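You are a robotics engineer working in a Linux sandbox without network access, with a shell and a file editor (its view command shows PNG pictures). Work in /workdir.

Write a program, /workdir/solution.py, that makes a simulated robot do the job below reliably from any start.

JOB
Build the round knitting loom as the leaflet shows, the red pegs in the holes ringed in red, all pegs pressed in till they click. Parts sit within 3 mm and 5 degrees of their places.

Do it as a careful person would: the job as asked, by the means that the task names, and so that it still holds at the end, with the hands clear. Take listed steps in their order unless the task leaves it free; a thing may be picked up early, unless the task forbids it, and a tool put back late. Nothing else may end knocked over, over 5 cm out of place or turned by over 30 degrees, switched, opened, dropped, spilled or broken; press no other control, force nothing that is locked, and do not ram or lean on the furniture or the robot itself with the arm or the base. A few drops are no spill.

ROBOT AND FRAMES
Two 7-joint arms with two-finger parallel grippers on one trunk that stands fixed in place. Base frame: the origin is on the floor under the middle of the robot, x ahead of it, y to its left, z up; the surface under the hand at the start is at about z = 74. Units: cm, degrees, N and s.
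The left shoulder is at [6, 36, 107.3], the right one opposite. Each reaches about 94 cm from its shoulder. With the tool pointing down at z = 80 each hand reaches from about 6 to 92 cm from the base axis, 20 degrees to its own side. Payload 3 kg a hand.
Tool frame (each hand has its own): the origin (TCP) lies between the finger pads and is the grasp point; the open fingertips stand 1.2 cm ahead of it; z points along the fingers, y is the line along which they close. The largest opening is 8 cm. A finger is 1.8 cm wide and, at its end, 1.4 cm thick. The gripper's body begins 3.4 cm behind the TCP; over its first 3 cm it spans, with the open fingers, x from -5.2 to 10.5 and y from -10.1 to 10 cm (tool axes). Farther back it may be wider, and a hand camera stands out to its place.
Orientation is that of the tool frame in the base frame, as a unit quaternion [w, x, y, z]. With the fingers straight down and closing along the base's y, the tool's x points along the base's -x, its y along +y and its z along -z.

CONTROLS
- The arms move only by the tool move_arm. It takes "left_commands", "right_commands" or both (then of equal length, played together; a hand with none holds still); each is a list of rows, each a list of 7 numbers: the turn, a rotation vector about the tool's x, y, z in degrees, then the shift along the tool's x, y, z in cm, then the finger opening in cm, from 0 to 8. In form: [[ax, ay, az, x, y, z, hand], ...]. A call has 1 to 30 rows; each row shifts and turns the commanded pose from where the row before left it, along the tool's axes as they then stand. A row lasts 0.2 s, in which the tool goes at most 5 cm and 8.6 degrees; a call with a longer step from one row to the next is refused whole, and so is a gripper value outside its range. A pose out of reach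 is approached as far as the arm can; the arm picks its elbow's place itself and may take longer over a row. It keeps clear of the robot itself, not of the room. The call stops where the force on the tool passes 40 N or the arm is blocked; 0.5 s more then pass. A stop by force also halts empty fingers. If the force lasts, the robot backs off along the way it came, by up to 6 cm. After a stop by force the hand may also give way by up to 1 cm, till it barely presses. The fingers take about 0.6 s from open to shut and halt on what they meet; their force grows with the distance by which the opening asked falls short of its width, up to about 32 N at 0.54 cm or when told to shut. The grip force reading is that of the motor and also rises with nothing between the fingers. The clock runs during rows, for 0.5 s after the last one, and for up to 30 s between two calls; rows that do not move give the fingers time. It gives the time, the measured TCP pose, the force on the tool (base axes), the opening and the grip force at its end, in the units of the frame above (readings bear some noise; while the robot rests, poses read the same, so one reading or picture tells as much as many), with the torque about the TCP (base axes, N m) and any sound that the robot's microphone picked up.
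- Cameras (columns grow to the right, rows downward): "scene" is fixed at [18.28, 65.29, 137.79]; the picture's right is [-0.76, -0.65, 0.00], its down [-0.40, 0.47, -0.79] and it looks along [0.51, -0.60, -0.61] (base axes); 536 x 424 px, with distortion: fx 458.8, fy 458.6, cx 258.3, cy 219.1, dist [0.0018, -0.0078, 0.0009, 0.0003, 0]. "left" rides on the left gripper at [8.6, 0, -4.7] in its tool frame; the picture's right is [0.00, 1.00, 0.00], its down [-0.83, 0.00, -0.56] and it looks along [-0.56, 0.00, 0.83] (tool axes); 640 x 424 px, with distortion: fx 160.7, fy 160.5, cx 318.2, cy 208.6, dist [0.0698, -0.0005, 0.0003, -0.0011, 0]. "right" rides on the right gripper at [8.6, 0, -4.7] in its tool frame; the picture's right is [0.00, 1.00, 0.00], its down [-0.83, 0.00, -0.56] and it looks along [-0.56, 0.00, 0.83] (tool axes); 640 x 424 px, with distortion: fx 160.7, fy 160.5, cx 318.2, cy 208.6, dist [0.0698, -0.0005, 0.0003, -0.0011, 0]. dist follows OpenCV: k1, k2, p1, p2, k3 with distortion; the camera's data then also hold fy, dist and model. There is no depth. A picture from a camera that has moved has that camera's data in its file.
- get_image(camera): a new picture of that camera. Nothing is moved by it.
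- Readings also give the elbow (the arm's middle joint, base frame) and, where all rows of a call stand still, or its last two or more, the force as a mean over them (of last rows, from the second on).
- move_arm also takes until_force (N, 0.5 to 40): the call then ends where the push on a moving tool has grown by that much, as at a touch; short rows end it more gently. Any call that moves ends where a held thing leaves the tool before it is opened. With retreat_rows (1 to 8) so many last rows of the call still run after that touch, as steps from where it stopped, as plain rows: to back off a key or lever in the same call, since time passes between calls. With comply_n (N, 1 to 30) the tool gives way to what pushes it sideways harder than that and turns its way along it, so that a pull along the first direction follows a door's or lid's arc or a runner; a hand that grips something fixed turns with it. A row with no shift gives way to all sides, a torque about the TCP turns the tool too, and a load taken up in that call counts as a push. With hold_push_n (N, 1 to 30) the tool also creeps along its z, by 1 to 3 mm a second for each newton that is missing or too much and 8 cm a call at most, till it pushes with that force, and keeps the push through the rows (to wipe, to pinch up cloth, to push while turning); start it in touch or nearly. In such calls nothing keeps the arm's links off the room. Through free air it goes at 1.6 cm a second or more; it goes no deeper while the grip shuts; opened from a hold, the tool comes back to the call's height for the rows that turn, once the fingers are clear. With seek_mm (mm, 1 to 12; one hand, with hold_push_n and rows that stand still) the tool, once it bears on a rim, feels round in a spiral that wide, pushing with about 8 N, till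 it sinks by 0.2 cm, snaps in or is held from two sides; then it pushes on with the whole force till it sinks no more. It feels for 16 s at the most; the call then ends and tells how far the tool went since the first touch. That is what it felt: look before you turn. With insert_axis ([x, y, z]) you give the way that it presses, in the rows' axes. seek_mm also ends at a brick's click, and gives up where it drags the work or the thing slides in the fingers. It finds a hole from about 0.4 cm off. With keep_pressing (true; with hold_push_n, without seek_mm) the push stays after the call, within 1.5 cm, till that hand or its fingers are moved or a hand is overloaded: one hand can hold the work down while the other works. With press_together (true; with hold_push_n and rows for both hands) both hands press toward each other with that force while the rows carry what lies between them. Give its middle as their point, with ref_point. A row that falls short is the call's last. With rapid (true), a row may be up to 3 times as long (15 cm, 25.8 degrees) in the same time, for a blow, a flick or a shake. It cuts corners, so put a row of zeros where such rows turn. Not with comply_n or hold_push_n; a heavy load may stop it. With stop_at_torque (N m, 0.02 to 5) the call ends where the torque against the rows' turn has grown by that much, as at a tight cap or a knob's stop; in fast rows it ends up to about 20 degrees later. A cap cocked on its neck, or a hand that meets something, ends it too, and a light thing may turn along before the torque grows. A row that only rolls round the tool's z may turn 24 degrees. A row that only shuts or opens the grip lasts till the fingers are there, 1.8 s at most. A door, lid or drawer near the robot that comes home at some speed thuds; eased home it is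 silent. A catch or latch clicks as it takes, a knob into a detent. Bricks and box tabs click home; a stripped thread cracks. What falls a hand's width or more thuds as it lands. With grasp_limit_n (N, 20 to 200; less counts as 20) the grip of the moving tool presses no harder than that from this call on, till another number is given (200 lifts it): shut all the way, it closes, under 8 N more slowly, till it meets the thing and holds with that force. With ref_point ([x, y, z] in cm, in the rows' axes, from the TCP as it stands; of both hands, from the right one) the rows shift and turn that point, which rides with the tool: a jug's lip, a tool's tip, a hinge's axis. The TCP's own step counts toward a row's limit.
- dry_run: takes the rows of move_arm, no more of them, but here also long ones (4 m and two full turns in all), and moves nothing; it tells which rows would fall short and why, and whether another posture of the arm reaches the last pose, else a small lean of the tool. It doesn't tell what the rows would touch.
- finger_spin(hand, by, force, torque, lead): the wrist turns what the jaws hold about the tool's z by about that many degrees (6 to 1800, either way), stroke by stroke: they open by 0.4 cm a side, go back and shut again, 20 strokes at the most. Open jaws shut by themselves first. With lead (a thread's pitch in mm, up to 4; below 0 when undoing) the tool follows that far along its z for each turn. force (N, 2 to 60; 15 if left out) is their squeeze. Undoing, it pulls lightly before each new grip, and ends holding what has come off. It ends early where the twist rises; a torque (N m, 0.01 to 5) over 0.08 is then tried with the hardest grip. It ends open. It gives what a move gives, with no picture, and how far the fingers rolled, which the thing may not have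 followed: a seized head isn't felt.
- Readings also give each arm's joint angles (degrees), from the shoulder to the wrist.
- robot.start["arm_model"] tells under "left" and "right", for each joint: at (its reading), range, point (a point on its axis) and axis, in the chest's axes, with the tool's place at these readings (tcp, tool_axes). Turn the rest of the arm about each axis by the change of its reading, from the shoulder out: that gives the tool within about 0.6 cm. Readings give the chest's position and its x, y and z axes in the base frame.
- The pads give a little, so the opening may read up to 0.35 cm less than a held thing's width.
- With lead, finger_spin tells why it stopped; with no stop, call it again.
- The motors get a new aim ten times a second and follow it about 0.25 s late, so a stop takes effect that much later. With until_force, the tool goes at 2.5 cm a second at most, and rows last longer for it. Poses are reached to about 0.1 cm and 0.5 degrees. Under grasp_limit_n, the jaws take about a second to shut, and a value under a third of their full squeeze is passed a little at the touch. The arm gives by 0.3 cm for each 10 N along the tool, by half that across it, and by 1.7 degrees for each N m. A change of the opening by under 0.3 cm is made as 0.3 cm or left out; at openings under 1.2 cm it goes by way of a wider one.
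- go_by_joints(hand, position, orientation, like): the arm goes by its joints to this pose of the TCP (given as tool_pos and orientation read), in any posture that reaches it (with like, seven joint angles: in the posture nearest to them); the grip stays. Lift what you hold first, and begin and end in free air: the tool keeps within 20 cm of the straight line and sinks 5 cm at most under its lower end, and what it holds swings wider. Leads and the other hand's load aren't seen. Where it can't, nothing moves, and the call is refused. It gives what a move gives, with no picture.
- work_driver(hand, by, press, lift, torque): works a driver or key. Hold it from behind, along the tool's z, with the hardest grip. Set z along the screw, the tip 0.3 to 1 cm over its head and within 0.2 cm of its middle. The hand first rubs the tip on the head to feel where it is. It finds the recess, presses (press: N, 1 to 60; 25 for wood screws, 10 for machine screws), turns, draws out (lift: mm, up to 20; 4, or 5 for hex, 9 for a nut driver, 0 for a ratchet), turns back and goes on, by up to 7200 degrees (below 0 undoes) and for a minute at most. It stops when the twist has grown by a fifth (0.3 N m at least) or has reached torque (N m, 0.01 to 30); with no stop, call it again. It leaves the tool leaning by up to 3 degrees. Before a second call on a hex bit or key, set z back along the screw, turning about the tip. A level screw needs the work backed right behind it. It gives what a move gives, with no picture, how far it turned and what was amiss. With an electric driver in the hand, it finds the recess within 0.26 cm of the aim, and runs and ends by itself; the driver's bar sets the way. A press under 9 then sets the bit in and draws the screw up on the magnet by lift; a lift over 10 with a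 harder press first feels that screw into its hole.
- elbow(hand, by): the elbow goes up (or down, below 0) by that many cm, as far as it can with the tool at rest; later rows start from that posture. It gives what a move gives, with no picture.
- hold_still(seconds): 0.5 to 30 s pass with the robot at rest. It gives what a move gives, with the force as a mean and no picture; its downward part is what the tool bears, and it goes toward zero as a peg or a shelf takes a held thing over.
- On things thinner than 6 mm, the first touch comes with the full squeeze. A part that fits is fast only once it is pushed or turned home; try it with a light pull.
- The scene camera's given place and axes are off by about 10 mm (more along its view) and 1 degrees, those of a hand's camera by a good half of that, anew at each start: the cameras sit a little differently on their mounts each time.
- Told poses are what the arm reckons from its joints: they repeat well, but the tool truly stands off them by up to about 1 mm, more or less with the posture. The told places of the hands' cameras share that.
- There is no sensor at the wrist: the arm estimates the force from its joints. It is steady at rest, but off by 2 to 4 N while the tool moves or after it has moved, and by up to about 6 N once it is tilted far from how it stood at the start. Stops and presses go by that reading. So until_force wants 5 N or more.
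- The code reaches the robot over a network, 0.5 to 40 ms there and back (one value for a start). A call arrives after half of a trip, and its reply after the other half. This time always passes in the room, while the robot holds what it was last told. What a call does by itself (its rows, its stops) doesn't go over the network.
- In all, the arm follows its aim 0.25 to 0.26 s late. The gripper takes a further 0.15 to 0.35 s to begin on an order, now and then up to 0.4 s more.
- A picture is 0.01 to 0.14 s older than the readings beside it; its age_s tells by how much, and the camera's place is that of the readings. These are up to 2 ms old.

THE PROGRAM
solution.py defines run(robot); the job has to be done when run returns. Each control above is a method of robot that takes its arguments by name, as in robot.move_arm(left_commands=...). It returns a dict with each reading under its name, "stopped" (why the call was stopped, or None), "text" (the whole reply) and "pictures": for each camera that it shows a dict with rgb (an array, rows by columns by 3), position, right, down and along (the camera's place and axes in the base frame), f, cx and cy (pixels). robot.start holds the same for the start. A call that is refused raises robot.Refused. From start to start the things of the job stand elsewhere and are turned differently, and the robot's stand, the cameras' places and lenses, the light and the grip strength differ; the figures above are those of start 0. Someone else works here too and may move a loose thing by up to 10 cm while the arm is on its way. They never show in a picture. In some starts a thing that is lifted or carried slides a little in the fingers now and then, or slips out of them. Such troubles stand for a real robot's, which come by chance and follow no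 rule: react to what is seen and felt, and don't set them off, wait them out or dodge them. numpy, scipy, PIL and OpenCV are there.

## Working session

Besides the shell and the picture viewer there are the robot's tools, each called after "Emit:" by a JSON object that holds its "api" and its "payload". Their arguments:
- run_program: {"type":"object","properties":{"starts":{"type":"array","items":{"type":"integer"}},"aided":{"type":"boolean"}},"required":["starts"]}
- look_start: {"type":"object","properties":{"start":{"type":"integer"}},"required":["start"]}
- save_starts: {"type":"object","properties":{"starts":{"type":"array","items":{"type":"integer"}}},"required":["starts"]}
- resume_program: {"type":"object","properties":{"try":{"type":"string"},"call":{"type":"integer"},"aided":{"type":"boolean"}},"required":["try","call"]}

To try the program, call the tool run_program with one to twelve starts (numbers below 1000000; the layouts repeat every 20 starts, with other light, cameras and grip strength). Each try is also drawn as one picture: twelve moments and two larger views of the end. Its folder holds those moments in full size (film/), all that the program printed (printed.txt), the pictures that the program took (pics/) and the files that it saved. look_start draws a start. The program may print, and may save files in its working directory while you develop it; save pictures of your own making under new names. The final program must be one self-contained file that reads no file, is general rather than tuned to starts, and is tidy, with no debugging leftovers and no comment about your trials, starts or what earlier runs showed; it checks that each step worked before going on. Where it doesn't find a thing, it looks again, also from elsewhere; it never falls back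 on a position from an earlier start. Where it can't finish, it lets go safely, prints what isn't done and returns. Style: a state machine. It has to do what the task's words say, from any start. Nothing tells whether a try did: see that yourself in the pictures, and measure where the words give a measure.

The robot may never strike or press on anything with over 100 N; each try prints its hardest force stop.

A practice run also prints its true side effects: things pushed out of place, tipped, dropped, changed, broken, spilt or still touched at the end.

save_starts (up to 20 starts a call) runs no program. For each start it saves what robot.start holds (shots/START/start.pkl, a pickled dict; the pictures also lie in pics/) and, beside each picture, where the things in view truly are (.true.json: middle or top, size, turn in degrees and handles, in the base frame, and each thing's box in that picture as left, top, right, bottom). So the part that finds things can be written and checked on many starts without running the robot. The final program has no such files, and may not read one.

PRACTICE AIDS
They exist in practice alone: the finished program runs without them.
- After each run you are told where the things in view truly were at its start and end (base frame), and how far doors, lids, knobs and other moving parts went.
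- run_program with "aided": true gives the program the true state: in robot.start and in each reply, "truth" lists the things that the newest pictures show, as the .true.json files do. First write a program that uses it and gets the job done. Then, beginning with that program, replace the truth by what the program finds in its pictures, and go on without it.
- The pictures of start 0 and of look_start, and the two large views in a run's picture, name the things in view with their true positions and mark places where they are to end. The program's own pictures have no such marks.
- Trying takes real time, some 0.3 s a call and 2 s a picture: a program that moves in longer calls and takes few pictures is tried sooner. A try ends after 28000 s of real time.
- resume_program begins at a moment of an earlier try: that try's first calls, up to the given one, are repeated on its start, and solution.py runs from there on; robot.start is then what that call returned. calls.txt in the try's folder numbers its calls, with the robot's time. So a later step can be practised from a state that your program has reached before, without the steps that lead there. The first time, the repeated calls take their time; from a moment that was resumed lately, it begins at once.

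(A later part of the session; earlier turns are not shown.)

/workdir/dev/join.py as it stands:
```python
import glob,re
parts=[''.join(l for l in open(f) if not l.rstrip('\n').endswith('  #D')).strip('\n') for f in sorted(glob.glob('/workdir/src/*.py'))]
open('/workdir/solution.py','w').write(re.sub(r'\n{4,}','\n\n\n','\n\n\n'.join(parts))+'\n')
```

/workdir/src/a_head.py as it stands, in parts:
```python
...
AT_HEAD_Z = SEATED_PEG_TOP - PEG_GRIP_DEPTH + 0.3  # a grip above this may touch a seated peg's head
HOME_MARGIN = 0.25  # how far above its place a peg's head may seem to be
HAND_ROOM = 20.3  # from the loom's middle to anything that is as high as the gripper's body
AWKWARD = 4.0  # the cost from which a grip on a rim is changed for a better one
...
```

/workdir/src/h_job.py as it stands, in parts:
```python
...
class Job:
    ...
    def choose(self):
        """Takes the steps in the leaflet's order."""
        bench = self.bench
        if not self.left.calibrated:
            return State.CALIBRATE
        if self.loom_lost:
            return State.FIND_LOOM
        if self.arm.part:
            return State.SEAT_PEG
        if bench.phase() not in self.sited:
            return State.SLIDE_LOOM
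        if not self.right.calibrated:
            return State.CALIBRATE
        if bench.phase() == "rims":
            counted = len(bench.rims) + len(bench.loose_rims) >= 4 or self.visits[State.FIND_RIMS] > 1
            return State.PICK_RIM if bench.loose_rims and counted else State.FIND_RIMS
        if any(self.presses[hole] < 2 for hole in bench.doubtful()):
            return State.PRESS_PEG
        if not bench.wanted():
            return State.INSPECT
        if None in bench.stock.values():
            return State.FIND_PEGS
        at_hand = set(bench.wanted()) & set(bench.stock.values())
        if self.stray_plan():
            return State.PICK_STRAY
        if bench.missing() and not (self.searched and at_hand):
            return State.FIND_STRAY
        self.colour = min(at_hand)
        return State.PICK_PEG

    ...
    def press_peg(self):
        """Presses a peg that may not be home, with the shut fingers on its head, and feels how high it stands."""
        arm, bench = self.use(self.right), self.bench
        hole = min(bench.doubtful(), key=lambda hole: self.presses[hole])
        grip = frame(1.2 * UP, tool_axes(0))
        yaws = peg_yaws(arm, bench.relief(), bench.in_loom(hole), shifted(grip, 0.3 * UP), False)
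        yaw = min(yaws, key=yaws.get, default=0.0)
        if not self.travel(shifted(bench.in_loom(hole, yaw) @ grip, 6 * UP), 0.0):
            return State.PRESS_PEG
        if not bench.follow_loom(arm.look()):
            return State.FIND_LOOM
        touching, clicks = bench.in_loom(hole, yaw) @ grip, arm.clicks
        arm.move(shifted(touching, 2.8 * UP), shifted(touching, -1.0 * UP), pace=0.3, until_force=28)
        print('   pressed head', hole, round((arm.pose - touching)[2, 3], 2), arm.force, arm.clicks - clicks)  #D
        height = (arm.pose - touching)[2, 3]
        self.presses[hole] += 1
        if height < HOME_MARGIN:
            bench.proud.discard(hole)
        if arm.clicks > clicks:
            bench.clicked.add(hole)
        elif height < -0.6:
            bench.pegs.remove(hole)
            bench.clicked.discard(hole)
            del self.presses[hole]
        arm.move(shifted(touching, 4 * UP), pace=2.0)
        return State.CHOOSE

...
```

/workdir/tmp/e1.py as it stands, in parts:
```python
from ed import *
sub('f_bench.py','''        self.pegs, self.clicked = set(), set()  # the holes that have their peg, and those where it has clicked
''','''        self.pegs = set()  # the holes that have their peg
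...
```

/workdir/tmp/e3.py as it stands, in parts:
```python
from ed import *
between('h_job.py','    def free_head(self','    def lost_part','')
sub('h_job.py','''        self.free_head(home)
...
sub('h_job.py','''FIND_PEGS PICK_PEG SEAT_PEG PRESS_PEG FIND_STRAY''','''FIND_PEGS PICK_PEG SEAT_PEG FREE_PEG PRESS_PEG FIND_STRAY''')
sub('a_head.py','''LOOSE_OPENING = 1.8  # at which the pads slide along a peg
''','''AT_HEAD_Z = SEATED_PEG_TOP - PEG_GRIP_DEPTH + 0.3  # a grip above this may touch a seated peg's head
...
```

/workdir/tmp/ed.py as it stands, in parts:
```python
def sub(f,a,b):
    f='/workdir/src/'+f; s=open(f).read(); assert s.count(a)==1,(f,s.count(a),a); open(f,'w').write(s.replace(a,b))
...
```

```bash
cd /workdir; cat > tmp/e4.py <<'E'
from ed import *
sub('a_head.py','''HOME_MARGIN = 0.25  # how far above its place a peg's head may seem to be
''','')
sub('f_bench.py','''< HOME_MARGIN''','''< 0.15''')
sub('h_job.py','''        if height < HOME_MARGIN:''','''        if height < 0.25:''')
sub('h_job.py','''self.presses[hole] < 2 for''','''self.presses[hole] < 3 for''')
E
(cd tmp; python e4.py); dev/build.sh; cp -r src src_v5; grep -h -B1 "rim sought" runs/01[6-9]*/trace.txt runs/0[23]*/trace.txt | sed 's/  */ /g' | grep -v '^--' | cut -c1-80 | head -20; grep -h "rim height" runs/01[6-9]*/trace.txt runs/0[23]*/trace.txt | wc -l
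```

```text
1965 solution.py
 34 stopped left row 3 (left hand): it sank and bears again, or is held from two
 34 rim sought -0.04 [ 0.1 -1.3 0.9] [-0.04 -0.22]
 42 rim height 0.65 [-0.1 0.9 0.6] [ 0.06 -0.05]
 43 rim sought 0.29 [5.8 2.7 3.7] [ 0.2 -0.44]
 75 stopped left row 3 (left hand): it sank and bears again, or is held from two
 75 rim sought 0.03 [ 0.7 -0.9 0.3] [ 0.01 -0.1 ]
 102 stopped left row 3 (left hand): it sank and bears again, or is held from tw
 102 rim sought 0.7 [ 3.1 0. -0.7] [-0.24 -0.66]
 109 stopped left row 3 (left hand): it sank and bears again, or is held from tw
 109 rim sought 0.2 [ 2. 0.1 -0.8] [-0.31 -0.46]
 33 rim height 0.58 [1. 1.1 1.8] [0.08 0.15]
 34 rim sought 0.19 [7.5 3.3 6.1] [ 0.22 -0.42]
 67 stopped left row 3 (left hand): it sank and bears again, or is held from two
 67 rim sought 0.05 [1.7 0.7 0.7] [ 0.03 -0.14]
 83 stopped left row 3 (left hand): the force on the tool passed its limit at 40
 83 rim sought -0.13 [0.6 0.7 1.6] [-0.48 -0.6 ]
 59 stopped left row 3 (left hand): it sank and bears again, or is held from two
 59 rim sought -0.11 [ 0.3 -0.5 2.6] [-0. -0.07]
 34 stopped left row 3 (left hand): it sank and bears again, or is held from two
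 34 rim sought 0.02 [ 0.4 -1.2 0.6] [-0.09 -0.06]
337
```

Emit:
{"api": "run_program", "payload": {"starts": [13427,14528,15629,16730,17831,18932,19033,20134,21235,22336,23437,24538]}}

```text
start 13427: the program ran to its end; ended at 568 s after 350 calls; force stops 0; side effects: none; picture: runs/033_start13427/film.png
truly, at the start (base frame, cm): loom base ring middle [75.5, 6.6, 75.4], turned -116.0 degrees; quarter rim middle [62.0, 34.8, 76.0], turned -94.0 degrees; quarter rim middle [69.0, 34.4, 76.0], turned -94.0 degrees; quarter rim middle [75.9, 33.9, 76.0], turned -94.0 degrees; quarter rim middle [92.1, 37.2, 75.4], turned 37.0 degrees; loom peg middle [70.1, -16.6, 77.9], turned -96.0 degrees; loom peg middle [74.9, -17.1, 77.9], turned -96.0 degrees; loom peg middle [79.6, -17.5, 77.9], turned -96.0 degrees; loom peg middle [84.4, -18.0, 77.9], turned -96.0 degrees; loom peg middle [83.9, -22.8, 77.9], turned -96.0 degrees; loom peg middle [69.6, -21.4, 77.9], turned -96.0 degrees; loom peg middle [74.4, -21.8, 77.9], turned -96.0 degrees; loom peg middle [79.2, -22.3, 77.9], turned -96.0 degrees; loom peg middle [78.7, -27.1, 77.9], turned -96.0 degrees; loom peg middle [83.5, -27.6, 77.9], turned -96.0 degrees; loom peg middle [69.1, -26.1, 77.9], turned -96.0 degrees
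truly, at the end (base frame, cm): loom base ring middle [64.0, 3.7, 75.4], turned -110.0 degrees; quarter rim middle [71.1, 1.1, 76.5], turned -110.0 degrees; quarter rim middle [66.5, 10.8, 76.5], turned -20.0 degrees; quarter rim middle [61.4, -3.4, 76.5], turned 160.0 degrees; quarter rim middle [56.9, 6.2, 76.5], turned 70.0 degrees; loom peg middle [70.8, 8.7, 78.2], turned -76.0 degrees; loom peg middle [55.8, 1.6, 78.1], turned -66.0 degrees; loom peg middle [66.1, -4.6, 78.1], turned 134.0 degrees; loom peg middle [72.3, 5.7, 78.2], turned -167.0 degrees; loom peg middle [69.1, -3.2, 78.1], turned -76.0 degrees; loom peg middle [61.9, 11.9, 78.2], turned -105.0 degrees; loom peg middle [55.6, 4.9, 78.2], turned -36.0 degrees; loom peg middle [62.8, -4.7, 78.2], turned -56.0 degrees; loom peg middle [57.2, -1.4, 78.1], turned -66.0 degrees; loom peg middle [72.4, 2.4, 78.2], turned -46.0 degrees; loom peg middle [65.3, 12.1, 78.2], turned -45.0 degrees
 350 Done: the loom is built.

start 14528: the program ran to its end; ended at 556 s after 334 calls; force stops 0; side effects: none; picture: runs/033_start14528/film.png
truly, at the start (base frame, cm): loom base ring middle [59.2, 0.5, 75.4], turned -75.0 degrees; quarter rim middle [52.1, 32.6, 76.0], turned -79.0 degrees; quarter rim middle [59.0, 33.9, 76.0], turned -79.0 degrees; quarter rim middle [65.9, 35.2, 76.0], turned -79.0 degrees; quarter rim middle [81.9, 37.9, 75.5], turned 16.0 degrees; loom peg middle [59.9, -18.5, 77.9], turned -90.0 degrees; loom peg middle [64.7, -18.5, 77.9], turned -90.0 degrees; loom peg middle [69.5, -18.5, 77.9], turned -90.0 degrees; loom peg middle [74.3, -18.5, 77.9], turned -90.0 degrees; loom peg middle [74.3, -23.3, 77.9], turned -90.0 degrees; loom peg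 middle [59.9, -23.3, 77.9], turned -90.0 degrees; loom peg middle [64.7, -23.3, 77.9], turned -90.0 degrees; loom peg middle [69.5, -23.3, 77.9], turned -90.0 degrees; loom peg middle [69.5, -28.1, 77.9], turned -90.0 degrees; loom peg middle [74.3, -28.1, 77.9], turned -90.0 degrees; loom peg middle [59.9, -28.1, 77.9], turned -90.0 degrees
truly, at the end (base frame, cm): loom base ring middle [59.6, 3.0, 75.4], turned -74.0 degrees; quarter rim middle [66.8, 5.1, 76.5], turned -74.0 degrees; quarter rim middle [61.6, -4.2, 76.5], turned -164.0 degrees; quarter rim middle [57.5, 10.3, 76.5], turned 16.0 degrees; quarter rim middle [52.3, 1.0, 76.5], turned 106.0 degrees; loom peg middle [62.2, 11.1, 78.2], turned -71.0 degrees; loom peg middle [54.0, -3.4, 78.2], turned 51.0 degrees; loom peg middle [66.0, -2.5, 78.1], turned 140.0 degrees; loom peg middle [65.1, 9.5, 78.1], turned -110.0 degrees; loom peg middle [67.6, 0.4, 78.2], turned -71.0 degrees; loom peg middle [53.1, 8.5, 78.1], turned 70.0 degrees; loom peg middle [52.0, -0.8, 78.2], turned -179.0 degrees; loom peg middle [63.4, -4.5, 78.2], turned -50.0 degrees; loom peg middle [56.9, -5.1, 78.2], turned -70.0 degrees; loom peg middle [67.1, 6.9, 78.2], turned -40.0 degrees; loom peg middle [55.7, 10.6, 78.2], turned -60.0 degrees
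 334 Done: the loom is built.

start 15629: the program ran to its end; ended at 571 s after 352 calls; force stops 0; side effects: none; picture: runs/033_start15629/film.png
truly, at the start (base frame, cm): loom base ring middle [76.4, 11.1, 75.4], turned -86.0 degrees; quarter rim middle [62.8, 33.3, 76.0], turned -94.0 degrees; quarter rim middle [72.4, 40.0, 76.0], turned -94.0 degrees; quarter rim middle [79.4, 39.5, 76.0], turned -94.0 degrees; quarter rim middle [89.9, 42.2, 76.0], turned 84.0 degrees; loom peg middle [68.6, -13.8, 77.9], turned -83.0 degrees; loom peg middle [73.4, -13.2, 77.9], turned -83.0 degrees; loom peg middle [78.2, -12.6, 77.9], turned -83.0 degrees; loom peg middle [82.9, -12.0, 77.9], turned -83.0 degrees; loom peg middle [83.5, -16.8, 77.9], turned -83.0 degrees; loom peg middle [69.2, -18.6, 77.9], turned -83.0 degrees; loom peg middle [74.0, -18.0, 77.9], turned -83.0 degrees; loom peg middle [78.8, -17.4, 77.9], turned -83.0 degrees; loom peg middle [79.4, -22.1, 77.9], turned -83.0 degrees; loom peg middle [84.1, -21.5, 77.9], turned -83.0 degrees; loom peg middle [69.8, -23.3, 77.9], turned -83.0 degrees
truly, at the end (base frame, cm): loom base ring middle [65.1, 1.4, 75.4], turned -87.0 degrees; quarter rim middle [64.7, 8.9, 76.5], turned 3.0 degrees; quarter rim middle [72.7, 1.8, 76.5], turned -87.0 degrees; quarter rim middle [65.6, -6.2, 76.5], turned -177.0 degrees; quarter rim middle [57.6, 0.9, 76.5], turned 93.0 degrees; loom peg middle [69.4, 8.7, 78.2], turned -62.0 degrees; loom peg middle [58.3, -3.8, 78.2], turned -53.0 degrees; loom peg middle [70.3, -5.4, 78.1], turned -83.0 degrees; loom peg middle [71.9, 6.5, 78.1], turned -143.0 degrees; loom peg middle [72.5, -3.0, 78.2], turned -74.0 degrees; loom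 peg middle [60.0, 8.1, 78.2], turned -34.0 degrees; loom peg middle [56.9, -0.8, 78.2], turned -101.0 degrees; loom peg middle [67.3, -6.9, 78.1], turned -113.0 degrees; loom peg middle [60.8, -6.0, 78.2], turned -63.0 degrees; loom peg middle [73.4, 3.5, 78.2], turned -32.0 degrees; loom peg middle [63.0, 9.6, 78.2], turned -53.0 degrees
 352 Done: the loom is built.

start 16730: the program ran to its end; ended at 515 s after 322 calls; force stops 0; side effects: none; picture: runs/033_start16730/film.png
truly, at the start (base frame, cm): loom base ring middle [57.3, 5.3, 75.4], turned 137.0 degrees; quarter rim middle [53.4, 41.7, 76.0], turned -89.0 degrees; quarter rim middle [61.3, 33.3, 76.0], turned -92.0 degrees; quarter rim middle [68.3, 33.1, 76.0], turned -92.0 degrees; quarter rim middle [84.1, 35.3, 75.5], turned -38.0 degrees; loom peg middle [58.9, -18.3, 77.9], turned -79.0 degrees; loom peg middle [63.6, -17.3, 77.9], turned -79.0 degrees; loom peg middle [68.3, -16.4, 77.9], turned -79.0 degrees; loom peg middle [73.0, -15.4, 77.9], turned -79.0 degrees; loom peg middle [73.9, -20.1, 77.9], turned -79.0 degrees; loom peg middle [59.8, -23.0, 77.9], turned -79.0 degrees; loom peg middle [64.5, -22.0, 77.9], turned -79.0 degrees; loom peg middle [69.2, -21.1, 77.9], turned -79.0 degrees; loom peg middle [70.2, -25.8, 77.9], turned -79.0 degrees; loom peg middle [74.9, -24.8, 77.9], turned -79.0 degrees; loom peg middle [60.7, -27.7, 77.9], turned -79.0 degrees
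truly, at the end (base frame, cm): loom base ring middle [57.3, 5.2, 75.4], turned 137.0 degrees; quarter rim middle [62.9, 0.1, 76.5], turned -133.0 degrees; quarter rim middle [62.5, 10.7, 76.5], turned -43.0 degrees; quarter rim middle [52.2, -0.3, 76.5], turned 137.0 degrees; quarter rim middle [51.8, 10.4, 76.5], turned 47.0 degrees; loom peg middle [55.4, 13.5, 78.2], turned -50.0 degrees; loom peg middle [56.0, -3.2, 78.2], turned 171.0 degrees; loom peg middle [65.7, 3.8, 78.1], turned -29.0 degrees; loom peg middle [61.8, 12.4, 78.2], turned -38.0 degrees; loom peg middle [65.6, 7.2, 78.2], turned -58.0 degrees; loom peg middle [50.1, 9.7, 78.2], turned -29.0 degrees; loom peg middle [50.4, 0.3, 78.2], turned 0.0 degrees; loom peg middle [62.3, -1.7, 78.2], turned -48.0 degrees; loom peg middle [59.3, -3.1, 78.2], turned -58.0 degrees; loom peg middle [52.4, 12.1, 78.2], turned -49.0 degrees; loom peg middle [52.9, -2.0, 78.1], turned -119.0 degrees
 322 Done: the loom is built.

start 17831: the program ran to its end; ended at 550 s after 345 calls; force stops 0; side effects: none; picture: runs/033_start17831/film.png
truly, at the start (base frame, cm): loom base ring middle [66.3, 5.1, 75.4], turned 28.0 degrees; quarter rim middle [56.9, 35.0, 76.0], turned -95.0 degrees; quarter rim middle [63.9, 34.4, 76.0], turned -95.0 degrees; quarter rim middle [70.9, 33.9, 76.0], turned -95.0 degrees; quarter rim middle [83.1, 41.2, 75.9], turned -56.0 degrees; loom peg middle [63.8, -16.1, 77.9], turned -86.0 degrees; loom peg middle [68.6, -15.8, 77.9], turned -86.0 degrees; loom peg middle [73.3, -15.5, 77.9], turned -86.0 degrees; loom peg middle [78.1, -15.2, 77.9], turned -86.0 degrees; loom peg middle [78.5, -19.9, 77.9], turned -86.0 degrees; loom peg middle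 [64.1, -20.9, 77.9], turned -86.0 degrees; loom peg middle [68.9, -20.6, 77.9], turned -86.0 degrees; loom peg middle [73.7, -20.3, 77.9], turned -86.0 degrees; loom peg middle [74.0, -25.1, 77.9], turned -86.0 degrees; loom peg middle [78.8, -24.7, 77.9], turned -86.0 degrees; loom peg middle [64.4, -25.7, 77.9], turned -86.0 degrees
truly, at the end (base frame, cm): loom base ring middle [63.3, 4.0, 75.4], turned 28.0 degrees; quarter rim middle [66.9, -2.6, 76.5], turned -152.0 degrees; quarter rim middle [70.0, 7.6, 76.5], turned -62.0 degrees; quarter rim middle [59.8, 10.7, 76.5], turned 28.0 degrees; quarter rim middle [56.6, 0.5, 76.5], turned 118.0 degrees; loom peg middle [71.8, 3.2, 78.2], turned -77.0 degrees; loom peg middle [55.8, 8.1, 78.1], turned -46.0 degrees; loom peg middle [59.3, -3.4, 78.2], turned 54.0 degrees; loom peg middle [70.8, 0.1, 78.2], turned 153.0 degrees; loom peg middle [62.5, -4.4, 78.2], turned -74.0 degrees; loom peg middle [67.3, 11.5, 78.2], turned -127.0 degrees; loom peg middle [57.9, 10.6, 78.2], turned -37.0 degrees; loom peg middle [56.7, -1.3, 78.2], turned -47.0 degrees; loom peg middle [54.9, 4.9, 78.2], turned -57.0 degrees; loom peg middle [68.7, -2.5, 78.2], turned -46.0 degrees; loom peg middle [69.9, 9.4, 78.2], turned -56.0 degrees
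 345 Done: the loom is built.

start 18932: the program ran to its end; ended at 536 s after 333 calls; force stops 0; side effects: none; picture: runs/033_start18932/film.png
truly, at the start (base frame, cm): loom base ring middle [60.3, 2.4, 75.4], turned 1.0 degrees; quarter rim middle [54.5, 35.7, 76.0], turned -96.0 degrees; quarter rim middle [62.1, 41.3, 76.0], turned 85.0 degrees; quarter rim middle [68.4, 34.2, 76.0], turned -96.0 degrees; quarter rim middle [82.3, 40.0, 75.7], turned 174.0 degrees; loom peg middle [60.0, -17.1, 77.9], turned -87.0 degrees; loom peg middle [64.8, -16.8, 77.9], turned -87.0 degrees; loom peg middle [69.5, -16.6, 77.9], turned -87.0 degrees; loom peg middle [74.3, -16.3, 77.9], turned -87.0 degrees; loom peg middle [74.6, -21.1, 77.9], turned -87.0 degrees; loom peg middle [60.2, -21.8, 77.9], turned -87.0 degrees; loom peg middle [65.0, -21.6, 77.9], turned -87.0 degrees; loom peg middle [69.8, -21.4, 77.9], turned -87.0 degrees; loom peg middle [70.0, -26.1, 77.9], turned -87.0 degrees; loom peg middle [74.8, -25.9, 77.9], turned -87.0 degrees; loom peg middle [60.4, -26.6, 77.9], turned -87.0 degrees
truly, at the end (base frame, cm): loom base ring middle [60.1, 4.5, 75.4], turned 0.0 degrees; quarter rim middle [67.6, 4.5, 76.5], turned -90.0 degrees; quarter rim middle [60.0, 12.0, 76.5], turned 0.0 degrees; quarter rim middle [60.1, -3.0, 76.5], turned -180.0 degrees; quarter rim middle [52.5, 4.5, 76.5], turned 90.0 degrees; loom peg middle [67.1, -0.2, 78.1], turned -77.0 degrees; loom peg middle [55.3, 11.5, 78.2], turned -29.0 degrees; loom peg middle [53.0, -0.3, 78.1], turned -47.0 degrees; loom peg middle [64.8, -2.6, 78.1], turned 152.0 degrees; loom peg middle [55.3, -2.6, 78.1], turned -67.0 degrees; loom peg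 middle [67.1, 9.2, 78.1], turned -36.0 degrees; loom peg middle [58.4, 12.8, 78.2], turned -17.0 degrees; loom peg middle [51.7, 2.8, 78.2], turned -97.0 degrees; loom peg middle [53.0, 9.2, 78.2], turned -48.0 degrees; loom peg middle [61.7, -3.8, 78.1], turned -47.0 degrees; loom peg middle [68.4, 6.2, 78.2], turned -67.0 degrees
 333 Done: the loom is built.

start 19033: the program ran to its end; ended at 559 s after 344 calls; force stops 0; side effects: none; picture: runs/033_start19033/film.png
truly, at the start (base frame, cm): loom base ring middle [64.4, 3.5, 75.4], turned -27.0 degrees; quarter rim middle [52.1, 36.0, 76.0], turned -91.0 degrees; quarter rim middle [59.1, 35.9, 76.0], turned -91.0 degrees; quarter rim middle [66.1, 35.8, 76.0], turned -91.0 degrees; quarter rim middle [73.1, 35.7, 76.0], turned -91.0 degrees; loom peg middle [59.5, -17.4, 77.9], turned -87.0 degrees; loom peg middle [64.3, -17.1, 77.9], turned -87.0 degrees; loom peg middle [69.1, -16.8, 77.9], turned -87.0 degrees; loom peg middle [73.9, -16.5, 77.9], turned -87.0 degrees; loom peg middle [74.2, -21.3, 77.9], turned -87.0 degrees; loom peg middle [59.8, -22.2, 77.9], turned -87.0 degrees; loom peg middle [64.6, -21.9, 77.9], turned -87.0 degrees; loom peg middle [69.4, -21.6, 77.9], turned -87.0 degrees; loom peg middle [69.7, -26.4, 77.9], turned -87.0 degrees; loom peg middle [74.5, -26.1, 77.9], turned -87.0 degrees; loom peg middle [60.1, -27.0, 77.9], turned -87.0 degrees
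truly, at the end (base frame, cm): loom base ring middle [62.9, 4.5, 75.4], turned -26.0 degrees; quarter rim middle [69.7, 1.1, 76.5], turned -116.0 degrees; quarter rim middle [66.2, 11.3, 76.5], turned -26.0 degrees; quarter rim middle [59.6, -2.3, 76.5], turned 154.0 degrees; quarter rim middle [56.1, 7.8, 76.5], turned 64.0 degrees; loom peg middle [64.0, -3.9, 78.1], turned -86.0 degrees; loom peg middle [71.3, 5.6, 78.2], turned -38.0 degrees; loom peg middle [61.8, 12.9, 78.2], turned -127.0 degrees; loom peg middle [70.2, 8.7, 78.2], turned -67.0 degrees; loom peg middle [60.7, -3.7, 78.1], turned -166.0 degrees; loom peg middle [71.1, 2.3, 78.2], turned -36.0 degrees; loom peg middle [67.1, -2.9, 78.2], turned -67.0 degrees; loom peg middle [65.1, 12.7, 78.2], turned -37.0 degrees; loom peg middle [57.7, -2.3, 78.2], turned -107.0 degrees; loom peg middle [69.6, -0.7, 78.2], turned -46.0 degrees; loom peg middle [68.1, 11.2, 78.2], turned -36.0 degrees
 344 Done: the loom is built.

start 20134: the program ran to its end; ended at 558 s after 345 calls; force stops 0; side effects: none; picture: runs/033_start20134/film.png
truly, at the start (base frame, cm): loom base ring middle [63.1, 5.2, 75.4], turned 8.0 degrees; quarter rim middle [57.8, 28.5, 76.0], turned -83.0 degrees; quarter rim middle [66.7, 32.6, 76.0], turned -94.0 degrees; quarter rim middle [73.7, 32.2, 76.0], turned -94.0 degrees; quarter rim middle [84.3, 37.2, 76.0], turned -85.0 degrees; loom peg middle [65.1, -14.4, 77.9], turned -96.0 degrees; loom peg middle [69.9, -15.0, 77.9], turned -96.0 degrees; loom peg middle [74.6, -15.5, 77.9], turned -96.0 degrees; loom peg middle [79.4, -16.0, 77.9], turned -96.0 degrees; loom peg middle [78.9, -20.8, 77.9], turned -96.0 degrees; loom peg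 middle [64.6, -19.2, 77.9], turned -96.0 degrees; loom peg middle [69.3, -19.7, 77.9], turned -96.0 degrees; loom peg middle [74.1, -20.3, 77.9], turned -96.0 degrees; loom peg middle [73.6, -25.1, 77.9], turned -96.0 degrees; loom peg middle [78.3, -25.6, 77.9], turned -96.0 degrees; loom peg middle [64.0, -24.0, 77.9], turned -96.0 degrees
truly, at the end (base frame, cm): loom base ring middle [61.6, 6.2, 75.4], turned 8.0 degrees; quarter rim middle [69.1, 7.3, 76.5], turned -82.0 degrees; quarter rim middle [62.7, -1.3, 76.5], turned -172.0 degrees; quarter rim middle [60.6, 13.7, 76.5], turned 8.0 degrees; quarter rim middle [54.2, 5.1, 76.5], turned 98.0 degrees; loom peg middle [65.3, 13.9, 78.2], turned -77.0 degrees; loom peg middle [55.9, 12.5, 78.1], turned -36.0 degrees; loom peg middle [55.3, 0.5, 78.2], turned -57.0 degrees; loom peg middle [67.3, -0.1, 78.1], turned 133.0 degrees; loom peg middle [58.0, -1.5, 78.2], turned -77.0 degrees; loom peg middle [68.0, 11.9, 78.1], turned -36.0 degrees; loom peg middle [58.8, 14.2, 78.1], turned -66.0 degrees; loom peg middle [53.6, 3.4, 78.2], turned -96.0 degrees; loom peg middle [54.0, 9.9, 78.2], turned -68.0 degrees; loom peg middle [64.5, -1.8, 78.2], turned -146.0 degrees; loom peg middle [69.6, 9.0, 78.1], turned -76.0 degrees
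 345 Done: the loom is built.

start 21235: the program ran to its end; ended at 542 s after 333 calls; force stops 0; side effects: none; picture: runs/033_start21235/film.png
truly, at the start (base frame, cm): loom base ring middle [67.5, 3.9, 75.4], turned -87.0 degrees; quarter rim middle [57.7, 34.2, 76.0], turned 85.0 degrees; quarter rim middle [66.9, 35.9, 76.0], turned -86.0 degrees; quarter rim middle [73.9, 36.5, 76.0], turned -86.0 degrees; quarter rim middle [80.8, 37.0, 76.0], turned -86.0 degrees; loom peg middle [65.4, -16.7, 77.9], turned -90.0 degrees; loom peg middle [70.2, -16.7, 77.9], turned -90.0 degrees; loom peg middle [75.0, -16.6, 77.9], turned -90.0 degrees; loom peg middle [79.8, -16.6, 77.9], turned -90.0 degrees; loom peg middle [79.9, -21.4, 77.9], turned -90.0 degrees; loom peg middle [65.5, -21.5, 77.9], turned -90.0 degrees; loom peg middle [70.3, -21.5, 77.9], turned -90.0 degrees; loom peg middle [75.1, -21.4, 77.9], turned -90.0 degrees; loom peg middle [75.1, -26.2, 77.9], turned -90.0 degrees; loom peg middle [79.9, -26.2, 77.9], turned -90.0 degrees; loom peg middle [65.5, -26.3, 77.9], turned -90.0 degrees
truly, at the end (base frame, cm): loom base ring middle [64.5, 2.6, 75.4], turned -86.0 degrees; quarter rim middle [65.0, -5.0, 76.5], turned -176.0 degrees; quarter rim middle [72.0, 3.1, 76.5], turned -86.0 degrees; quarter rim middle [64.0, 10.1, 76.5], turned 4.0 degrees; quarter rim middle [57.0, 2.0, 76.5], turned 94.0 degrees; loom peg middle [68.7, 9.9, 78.2], turned -71.0 degrees; loom peg middle [57.8, -2.6, 78.2], turned -50.0 degrees; loom peg middle [69.7, -4.1, 78.2], turned 142.0 degrees; loom peg middle [71.2, 7.8, 78.1], turned -30.0 degrees; loom peg middle [71.9, -1.6, 78.2], turned -70.0 degrees; loom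 peg middle [59.3, 9.3, 78.2], turned 70.0 degrees; loom peg middle [56.3, 0.3, 78.1], turned -130.0 degrees; loom peg middle [66.7, -5.6, 78.2], turned -100.0 degrees; loom peg middle [60.3, -4.8, 78.2], turned -68.0 degrees; loom peg middle [72.7, 4.8, 78.2], turned -40.0 degrees; loom peg middle [62.3, 10.8, 78.2], turned -72.0 degrees
 333 Done: the loom is built.

start 22336: the program ran to its end; ended at 532 s after 333 calls; force stops 0; side effects: none; picture: runs/033_start22336/film.png
truly, at the start (base frame, cm): loom base ring middle [65.6, 18.0, 75.4], turned -64.0 degrees; quarter rim middle [52.8, 46.4, 76.0], turned -77.0 degrees; quarter rim middle [59.7, 48.0, 76.0], turned -77.0 degrees; quarter rim middle [66.5, 49.7, 76.0], turned -77.0 degrees; quarter rim middle [73.3, 51.3, 76.0], turned -77.0 degrees; loom peg middle [60.6, -3.6, 77.9], turned -89.0 degrees; loom peg middle [65.4, -3.5, 77.9], turned -89.0 degrees; loom peg middle [70.2, -3.5, 77.9], turned -89.0 degrees; loom peg middle [75.0, -3.4, 77.9], turned -89.0 degrees; loom peg middle [75.0, -8.2, 77.9], turned -89.0 degrees; loom peg middle [60.6, -8.4, 77.9], turned -89.0 degrees; loom peg middle [65.4, -8.3, 77.9], turned -89.0 degrees; loom peg middle [70.2, -8.3, 77.9], turned -89.0 degrees; loom peg middle [70.3, -13.1, 77.9], turned -89.0 degrees; loom peg middle [75.1, -13.0, 77.9], turned -89.0 degrees; loom peg middle [60.7, -13.2, 77.9], turned -89.0 degrees
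truly, at the end (base frame, cm): loom base ring middle [56.6, 12.0, 75.4], turned -65.0 degrees; quarter rim middle [63.4, 15.2, 76.5], turned -65.0 degrees; quarter rim middle [59.8, 5.1, 76.5], turned -155.0 degrees; quarter rim middle [53.3, 18.8, 76.5], turned 25.0 degrees; quarter rim middle [49.7, 8.7, 76.5], turned 115.0 degrees; loom peg middle [48.1, 13.2, 78.2], turned -69.0 degrees; loom peg middle [58.6, 3.7, 78.1], turned -139.0 degrees; loom peg middle [64.8, 14.0, 78.1], turned -50.0 degrees; loom peg middle [60.9, 19.3, 78.2], turned -29.0 degrees; loom peg middle [65.0, 10.7, 78.2], turned -69.0 degrees; loom peg middle [49.3, 16.3, 78.2], turned 40.0 degrees; loom peg middle [49.7, 6.9, 78.2], turned -139.0 degrees; loom peg middle [61.6, 5.1, 78.2], turned -51.0 degrees; loom peg middle [55.3, 3.5, 78.1], turned -69.0 degrees; loom peg middle [63.4, 17.0, 78.1], turned -49.0 degrees; loom peg middle [51.5, 18.8, 78.2], turned -129.0 degrees
 333 Done: the loom is built.

start 23437: the program ran to its end; ended at 555 s after 341 calls; force stops 0; side effects: none; picture: runs/033_start23437/film.png
truly, at the start (base frame, cm): loom base ring middle [67.7, 4.4, 75.4], turned 90.0 degrees; quarter rim middle [58.3, 41.3, 76.0], turned -97.0 degrees; quarter rim middle [67.0, 31.5, 76.0], turned -90.0 degrees; quarter rim middle [76.5, 34.3, 76.0], turned -99.0 degrees; quarter rim middle [85.5, 36.0, 75.8], turned -90.0 degrees; loom peg middle [64.3, -15.4, 77.9], turned -87.0 degrees; loom peg middle [69.1, -15.1, 77.9], turned -87.0 degrees; loom peg middle [73.9, -14.8, 77.9], turned -87.0 degrees; loom peg middle [78.7, -14.5, 77.9], turned -87.0 degrees; loom peg middle [79.0, -19.3, 77.9], turned -87.0 degrees; loom peg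 middle [64.6, -20.2, 77.9], turned -87.0 degrees; loom peg middle [69.4, -19.9, 77.9], turned -87.0 degrees; loom peg middle [74.2, -19.6, 77.9], turned -87.0 degrees; loom peg middle [74.5, -24.4, 77.9], turned -87.0 degrees; loom peg middle [79.2, -24.1, 77.9], turned -87.0 degrees; loom peg middle [64.9, -25.0, 77.9], turned -87.0 degrees
truly, at the end (base frame, cm): loom base ring middle [61.9, 6.0, 75.4], turned 89.0 degrees; quarter rim middle [69.5, 5.9, 76.5], turned -91.0 degrees; quarter rim middle [62.0, 13.6, 76.5], turned -1.0 degrees; quarter rim middle [61.8, -1.5, 76.5], turned 179.0 degrees; quarter rim middle [54.4, 6.2, 76.5], turned 89.0 degrees; loom peg middle [66.8, 13.0, 78.2], turned -68.0 degrees; loom peg middle [54.8, 1.4, 78.2], turned 54.0 degrees; loom peg middle [66.5, -1.1, 78.2], turned -37.0 degrees; loom peg middle [69.1, 10.6, 78.1], turned -176.0 degrees; loom peg middle [68.9, 1.2, 78.2], turned -66.0 degrees; loom peg middle [57.3, 13.2, 78.1], turned -106.0 degrees; loom peg middle [53.6, 4.5, 78.2], turned -137.0 degrees; loom peg middle [63.4, -2.3, 78.1], turned -46.0 degrees; loom peg middle [57.1, -1.0, 78.1], turned -66.0 degrees; loom peg middle [70.3, 7.6, 78.1], turned -176.0 degrees; loom peg middle [60.4, 14.4, 78.2], turned -27.0 degrees
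 341 Done: the loom is built.

start 24538: the program ran to its end; ended at 558 s after 346 calls; force stops 0; side effects: none; picture: runs/033_start24538/film.png
truly, at the start (base frame, cm): loom base ring middle [64.8, 11.4, 75.4], turned -142.0 degrees; quarter rim middle [58.6, 41.2, 76.0], turned -97.0 degrees; quarter rim middle [65.6, 40.4, 76.0], turned -97.0 degrees; quarter rim middle [72.5, 39.6, 76.0], turned -97.0 degrees; quarter rim middle [87.7, 43.3, 75.3], turned -82.0 degrees; loom peg middle [64.0, -10.7, 77.9], turned -86.0 degrees; loom peg middle [68.8, -10.4, 77.9], turned -86.0 degrees; loom peg middle [73.6, -10.1, 77.9], turned -86.0 degrees; loom peg middle [78.3, -9.8, 77.9], turned -86.0 degrees; loom peg middle [78.6, -14.6, 77.9], turned -86.0 degrees; loom peg middle [64.3, -15.4, 77.9], turned -86.0 degrees; loom peg middle [69.1, -15.1, 77.9], turned -86.0 degrees; loom peg middle [73.8, -14.9, 77.9], turned -86.0 degrees; loom peg middle [74.1, -19.6, 77.9], turned -86.0 degrees; loom peg middle [78.9, -19.3, 77.9], turned -86.0 degrees; loom peg middle [64.6, -20.2, 77.9], turned -86.0 degrees
truly, at the end (base frame, cm): loom base ring middle [60.9, 7.5, 75.4], turned -143.0 degrees; quarter rim middle [65.4, 1.5, 76.5], turned -143.0 degrees; quarter rim middle [66.9, 12.0, 76.5], turned -53.0 degrees; quarter rim middle [56.3, 13.5, 76.5], turned 37.0 degrees; quarter rim middle [54.9, 2.9, 76.5], turned 127.0 degrees; loom peg middle [69.3, 8.0, 78.2], turned -78.0 degrees; loom peg middle [52.8, 10.2, 78.2], turned 54.0 degrees; loom peg middle [58.1, -0.6, 78.2], turned 44.0 degrees; loom peg middle [68.9, 4.7, 78.2], turned 154.0 degrees; loom peg middle [61.4, -1.0, 78.2], turned -67.0 degrees; loom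 peg middle [63.6, 15.5, 78.2], turned -126.0 degrees; loom peg middle [54.5, 13.1, 78.2], turned -127.0 degrees; loom peg middle [55.3, 1.1, 78.2], turned -45.0 degrees; loom peg middle [52.4, 6.9, 78.2], turned -58.0 degrees; loom peg middle [67.3, 1.8, 78.2], turned -47.0 degrees; loom peg middle [66.5, 13.8, 78.2], turned -46.0 degrees
 346 Done: the loom is built.
```

```bash
cd /workdir && cat dev/build.sh && ls runs | tail -30 && for d in runs/033*; do echo "== $d"; ls $d | head -20 | tr '\n' ' '; echo; grep -nE "LOST|FREE_PEG|rocked|FIND_LOOM|pressed head|rim sought" $d/trace.txt | head -10; done
```

```text
#!/bin/bash
cd /workdir
if [ "$1" = final ]; then python dev/join.py
elif [ "$1" = drop ]; then (cat src/*.py dev/rec.py; echo "DROP_RIMS, DROP_PEGS = $2, $3"; cat dev/hook.py) > solution.py
else cat src/*.py dev/rec.py > solution.py; fi
python -m py_compile solution.py && wc -l solution.py
029_start201
029_start202
029_start203
029_start204
030_start201
030_start202
030_start203
030_start204
031_start201
031_start202
031_start203
031_start204
032_start205
032_start206
032_start207
032_start208
032_start209
032_start210
033_start13427
033_start14528
033_start15629
033_start16730
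033_start17831
033_start18932
033_start19033
033_start20134
033_start21235
033_start22336
033_start23437
033_start24538
== runs/033_start13427
calls.txt film film.png pics printed.txt rec.pkl solution.py trace.txt 
31:  14 FIND_LOOM
== runs/033_start14528
calls.txt film film.png pics printed.txt rec.pkl solution.py trace.txt 
65:  44    rim sought 0.04 [ 0.2 -0.3 -0.2] [-0.09 -0.02]
268: 297 FREE_PEG
== runs/033_start15629
calls.txt film film.png pics printed.txt rec.pkl solution.py trace.txt 
93:  78    rim sought -0.0 [ 1.2 -1.2  0.3] [0.01 0.08]
== runs/033_start16730
calls.txt film film.png pics printed.txt rec.pkl solution.py trace.txt 
== runs/033_start17831
calls.txt film film.png pics printed.txt rec.pkl solution.py trace.txt 
169: 166 FREE_PEG
202: 211 FREE_PEG
== runs/033_start18932
calls.txt film film.png pics printed.txt rec.pkl solution.py trace.txt 
== runs/033_start19033
calls.txt film film.png pics printed.txt rec.pkl solution.py trace.txt 
60:  37    LOST
== runs/033_start20134
calls.txt film film.png pics printed.txt rec.pkl solution.py trace.txt 
79:  61    rim sought 0.06 [-0.1 -2.   1.3] [ 0.08 -0.02]
119: 110    rim sought 0.06 [ 1.  -1.4  2. ] [ 0.05 -0.11]
== runs/033_start21235
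calls.txt film film.png pics printed.txt rec.pkl solution.py trace.txt 
61:  35    rim sought 0.09 [-0.5  0.3  1. ] [-0.07 -0.12]
== runs/033_start22336
calls.txt film film.png pics printed.txt rec.pkl solution.py trace.txt 
== runs/033_start23437
calls.txt film film.png pics printed.txt rec.pkl solution.py trace.txt 
== runs/033_start24538
calls.txt film film.png pics printed.txt rec.pkl solution.py trace.txt 
```

```bash
cd /workdir && wc -l src/*.py
```

```text
   70 src/a_head.py
  103 src/b_geom.py
   67 src/c_view.py
  129 src/d1_marks.py
  178 src/d2_things.py
   84 src/d3_pegs.py
  140 src/e_arm.py
  271 src/f_bench.py
  242 src/g_plan.py
  635 src/h_job.py
 1919 total
```

```bash
cd /workdir && sed -n 260,274p runs/033_start14528/trace.txt; echo ...; sed -n 162,174p runs/033_start17831/trace.txt; echo ...; sed -n 196,208p runs/033_start17831/trace.txt; echo ...; sed -n 52,80p runs/033_start19033/trace.txt; echo ...; sed -n 26,36p runs/033_start13427/trace.txt
```

```text
 291 SEAT_PEG
 293    held peg 0.53 head [-0.01 -0.01 -0.56] tip [-0.01 -0.01 -0.56]
 293    follow 13 / 14 [59.53  3.   75.65] 105.6
 295    stopped right row 8 (right hand): the force on the tool changed by as much as  [68.04  3.7  82.14] [-0.4  0.  -0.4] 1.22
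 295    entered 2.17 [-0.4  0.  -0.4]
 296    stopped right row 3 (right hand): it sank and bears again, or is held from two [67.98  3.66 80.77] [-0.6  2.4  2.1] 1.22
 296    sought 0.8 [-0.6  2.4  2.1] [-0.01  0.  ]
 297    pressed 13 -0.01 [-4.7 -1.1 12.4] 1
 297 FREE_PEG
 301 CHOOSE
 301 PICK_PEG
 301    plan peg white 13 0 10
 303    follow 12 / 12 [ 67.05 -25.75  76.98] 0.2
 306    gripped 1.22 [-1.7  2.4  0.7] [-0.01 -0.03  0.01]
 307 SEAT_PEG
...
 162    held peg 0.66 head [ 0.01  0.   -0.62] tip [ 0.   -0.01 -0.62]
 162    follow 17 / 18 [63.38  3.99 75.7 ] 28.0
 164    stopped right row 8 (right hand): the force on the tool changed by as much as  [62.54 -4.39 82.16] [-0.8 -0.4 -3. ] 1.24
 164    entered 2.12 [-0.8 -0.4 -3. ]
 165    stopped right row 3 (right hand): it sank and bears again, or is held from two [62.59 -4.43 80.79] [ 0.7 -0.2 -1.2] 1.24
 165    sought 0.75 [ 0.7 -0.2 -1.2] [ 0.01 -0.02]
 166    pressed 12 -0.04 [0.3 0.8 9. ] 1
 166 FREE_PEG
 170 CHOOSE
 170 PICK_PEG
 170    plan peg white 0 0 30
 172    follow 7 / 9 [ 71.44 -22.94  77.06] 3.6
 175    gripped 1.24 [0.1 0.8 0. ] [-0.01 -0.04  0.01]
...
 205    gripped 1.24 [ 0.6  1.2 -1.5] [0.08 0.02 0.01]
 206 SEAT_PEG
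 208    held peg 0.46 head [-0.    0.01 -0.34] tip [-0.01 -0.02 -0.34]
 208    follow 16 / 17 [63.43  3.98 75.57] 28.1
 210    entered 1.05 [-0.5 -1.1 -0.9]
 211    pressed 3 -0.01 [-2.1 -1.7  6.6] 1
 211 FREE_PEG
 215 CHOOSE
 215 PICK_PEG
 215    plan peg white 5 0 340
 217    follow 12 / 14 [ 71.46 -22.88  77.02] 3.7
 220    gripped 1.24 [ 0.4  0.8 -1.8] [ 0.02  0.01 -0.04]
 221 SEAT_PEG
...
  30 CHOOSE
  30 PICK_RIM
  30    plan rim 0.0
  32    rim at 6 [53.04 35.98 76.8 ] [0. 0. 1.] 0 grip 0.0 [-0.   0.  -0.1] [ 0. -0.  0.]
  35    gripped 3.91 [0.6 0.9 0.3] [ 0.04 -0.01  0.04]
  36    held rim 6 [0.04, -0.05, -0.06, -0.71, -1.7, 0.57]
  37    stopped left row 5 (left hand): the held thing left the tool; the commanded p [53.05 35.97 79.77] [0.4 0.9 0. ] 2.9
  37 SEAT_RIM
  37    LOST
  39 FIND_RIMS
  41    rim 0 [65.7 31.1] 0.94 6 True
  41    rim 0 [51.6 31.2] 0.95 6 True
  41    rim 0 [58.6 31.1] 0.94 6 True
  43    rim 0 [72.6 30.9] 0.96 6 True
  43    rim 0 [65.5 31. ] 0.94 6 True
  43 CHOOSE
  43 PICK_RIM
  43    plan rim 0.0
  45    rim at 6 [53.04 35.97 76.8 ] [0. 0. 1.] 0 grip 0.0 [-0.   0.  -0.1] [ 0. -0.  0.]
  48    gripped 3.91 [ 0.9  0.3 -0.7] [-0.03  0.03  0.02]
  49    held rim 6 [-0.04, 0.06, -0.07, 0.87, -2.01, 0.13]
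  50 SEAT_RIM
  53    held rim 6 [0.02, -0.09, 0.04, -0.67, 1.11, 0.26]
  53    follow 10 / 10 [62.74  4.53 75.66] 153.8
  55    held rim 6 [0.0, -0.02, 0.02, -0.08, 0.1, 0.02]
  55    follow 10 / 10 [62.7   4.54 75.67] 153.8
  56    rim height 0.03 [-1.8 -0.2  3.9] [ 0.02 -0.08]
  59    follow 18 / 18 [62.76  4.51 75.69] 153.8
  59    rim seated 6 [ 0.02 -0.02  0.02] 0.04
...
   9 CHOOSE
   9 SLIDE_LOOM
   9    site rims [63.9  3.5 75.7] trouble [ 5.3  0.  11.3  0. ] True
  11    follow 14 / 15 [75.38  6.52 75.7 ] 65.2
  13    stopped left row 7 (left hand): the force on the tool changed by as much as w [68.11  2.26 76.94] [ 0.  -0.5  0.2] 7.19
  14 FIND_LOOM
  16    find loom 0.9 82.93530390646534 1.3353494043940115 68.9134124370509
  16    follow 16 / 16 [82.92  1.4  75.71] 68.9
  16    grain [ 0.48  0.16 -0.22 -0.26 -0.26 -0.23 -0.14  0.21]
  16 CHOOSE
  16 SLIDE_LOOM
```

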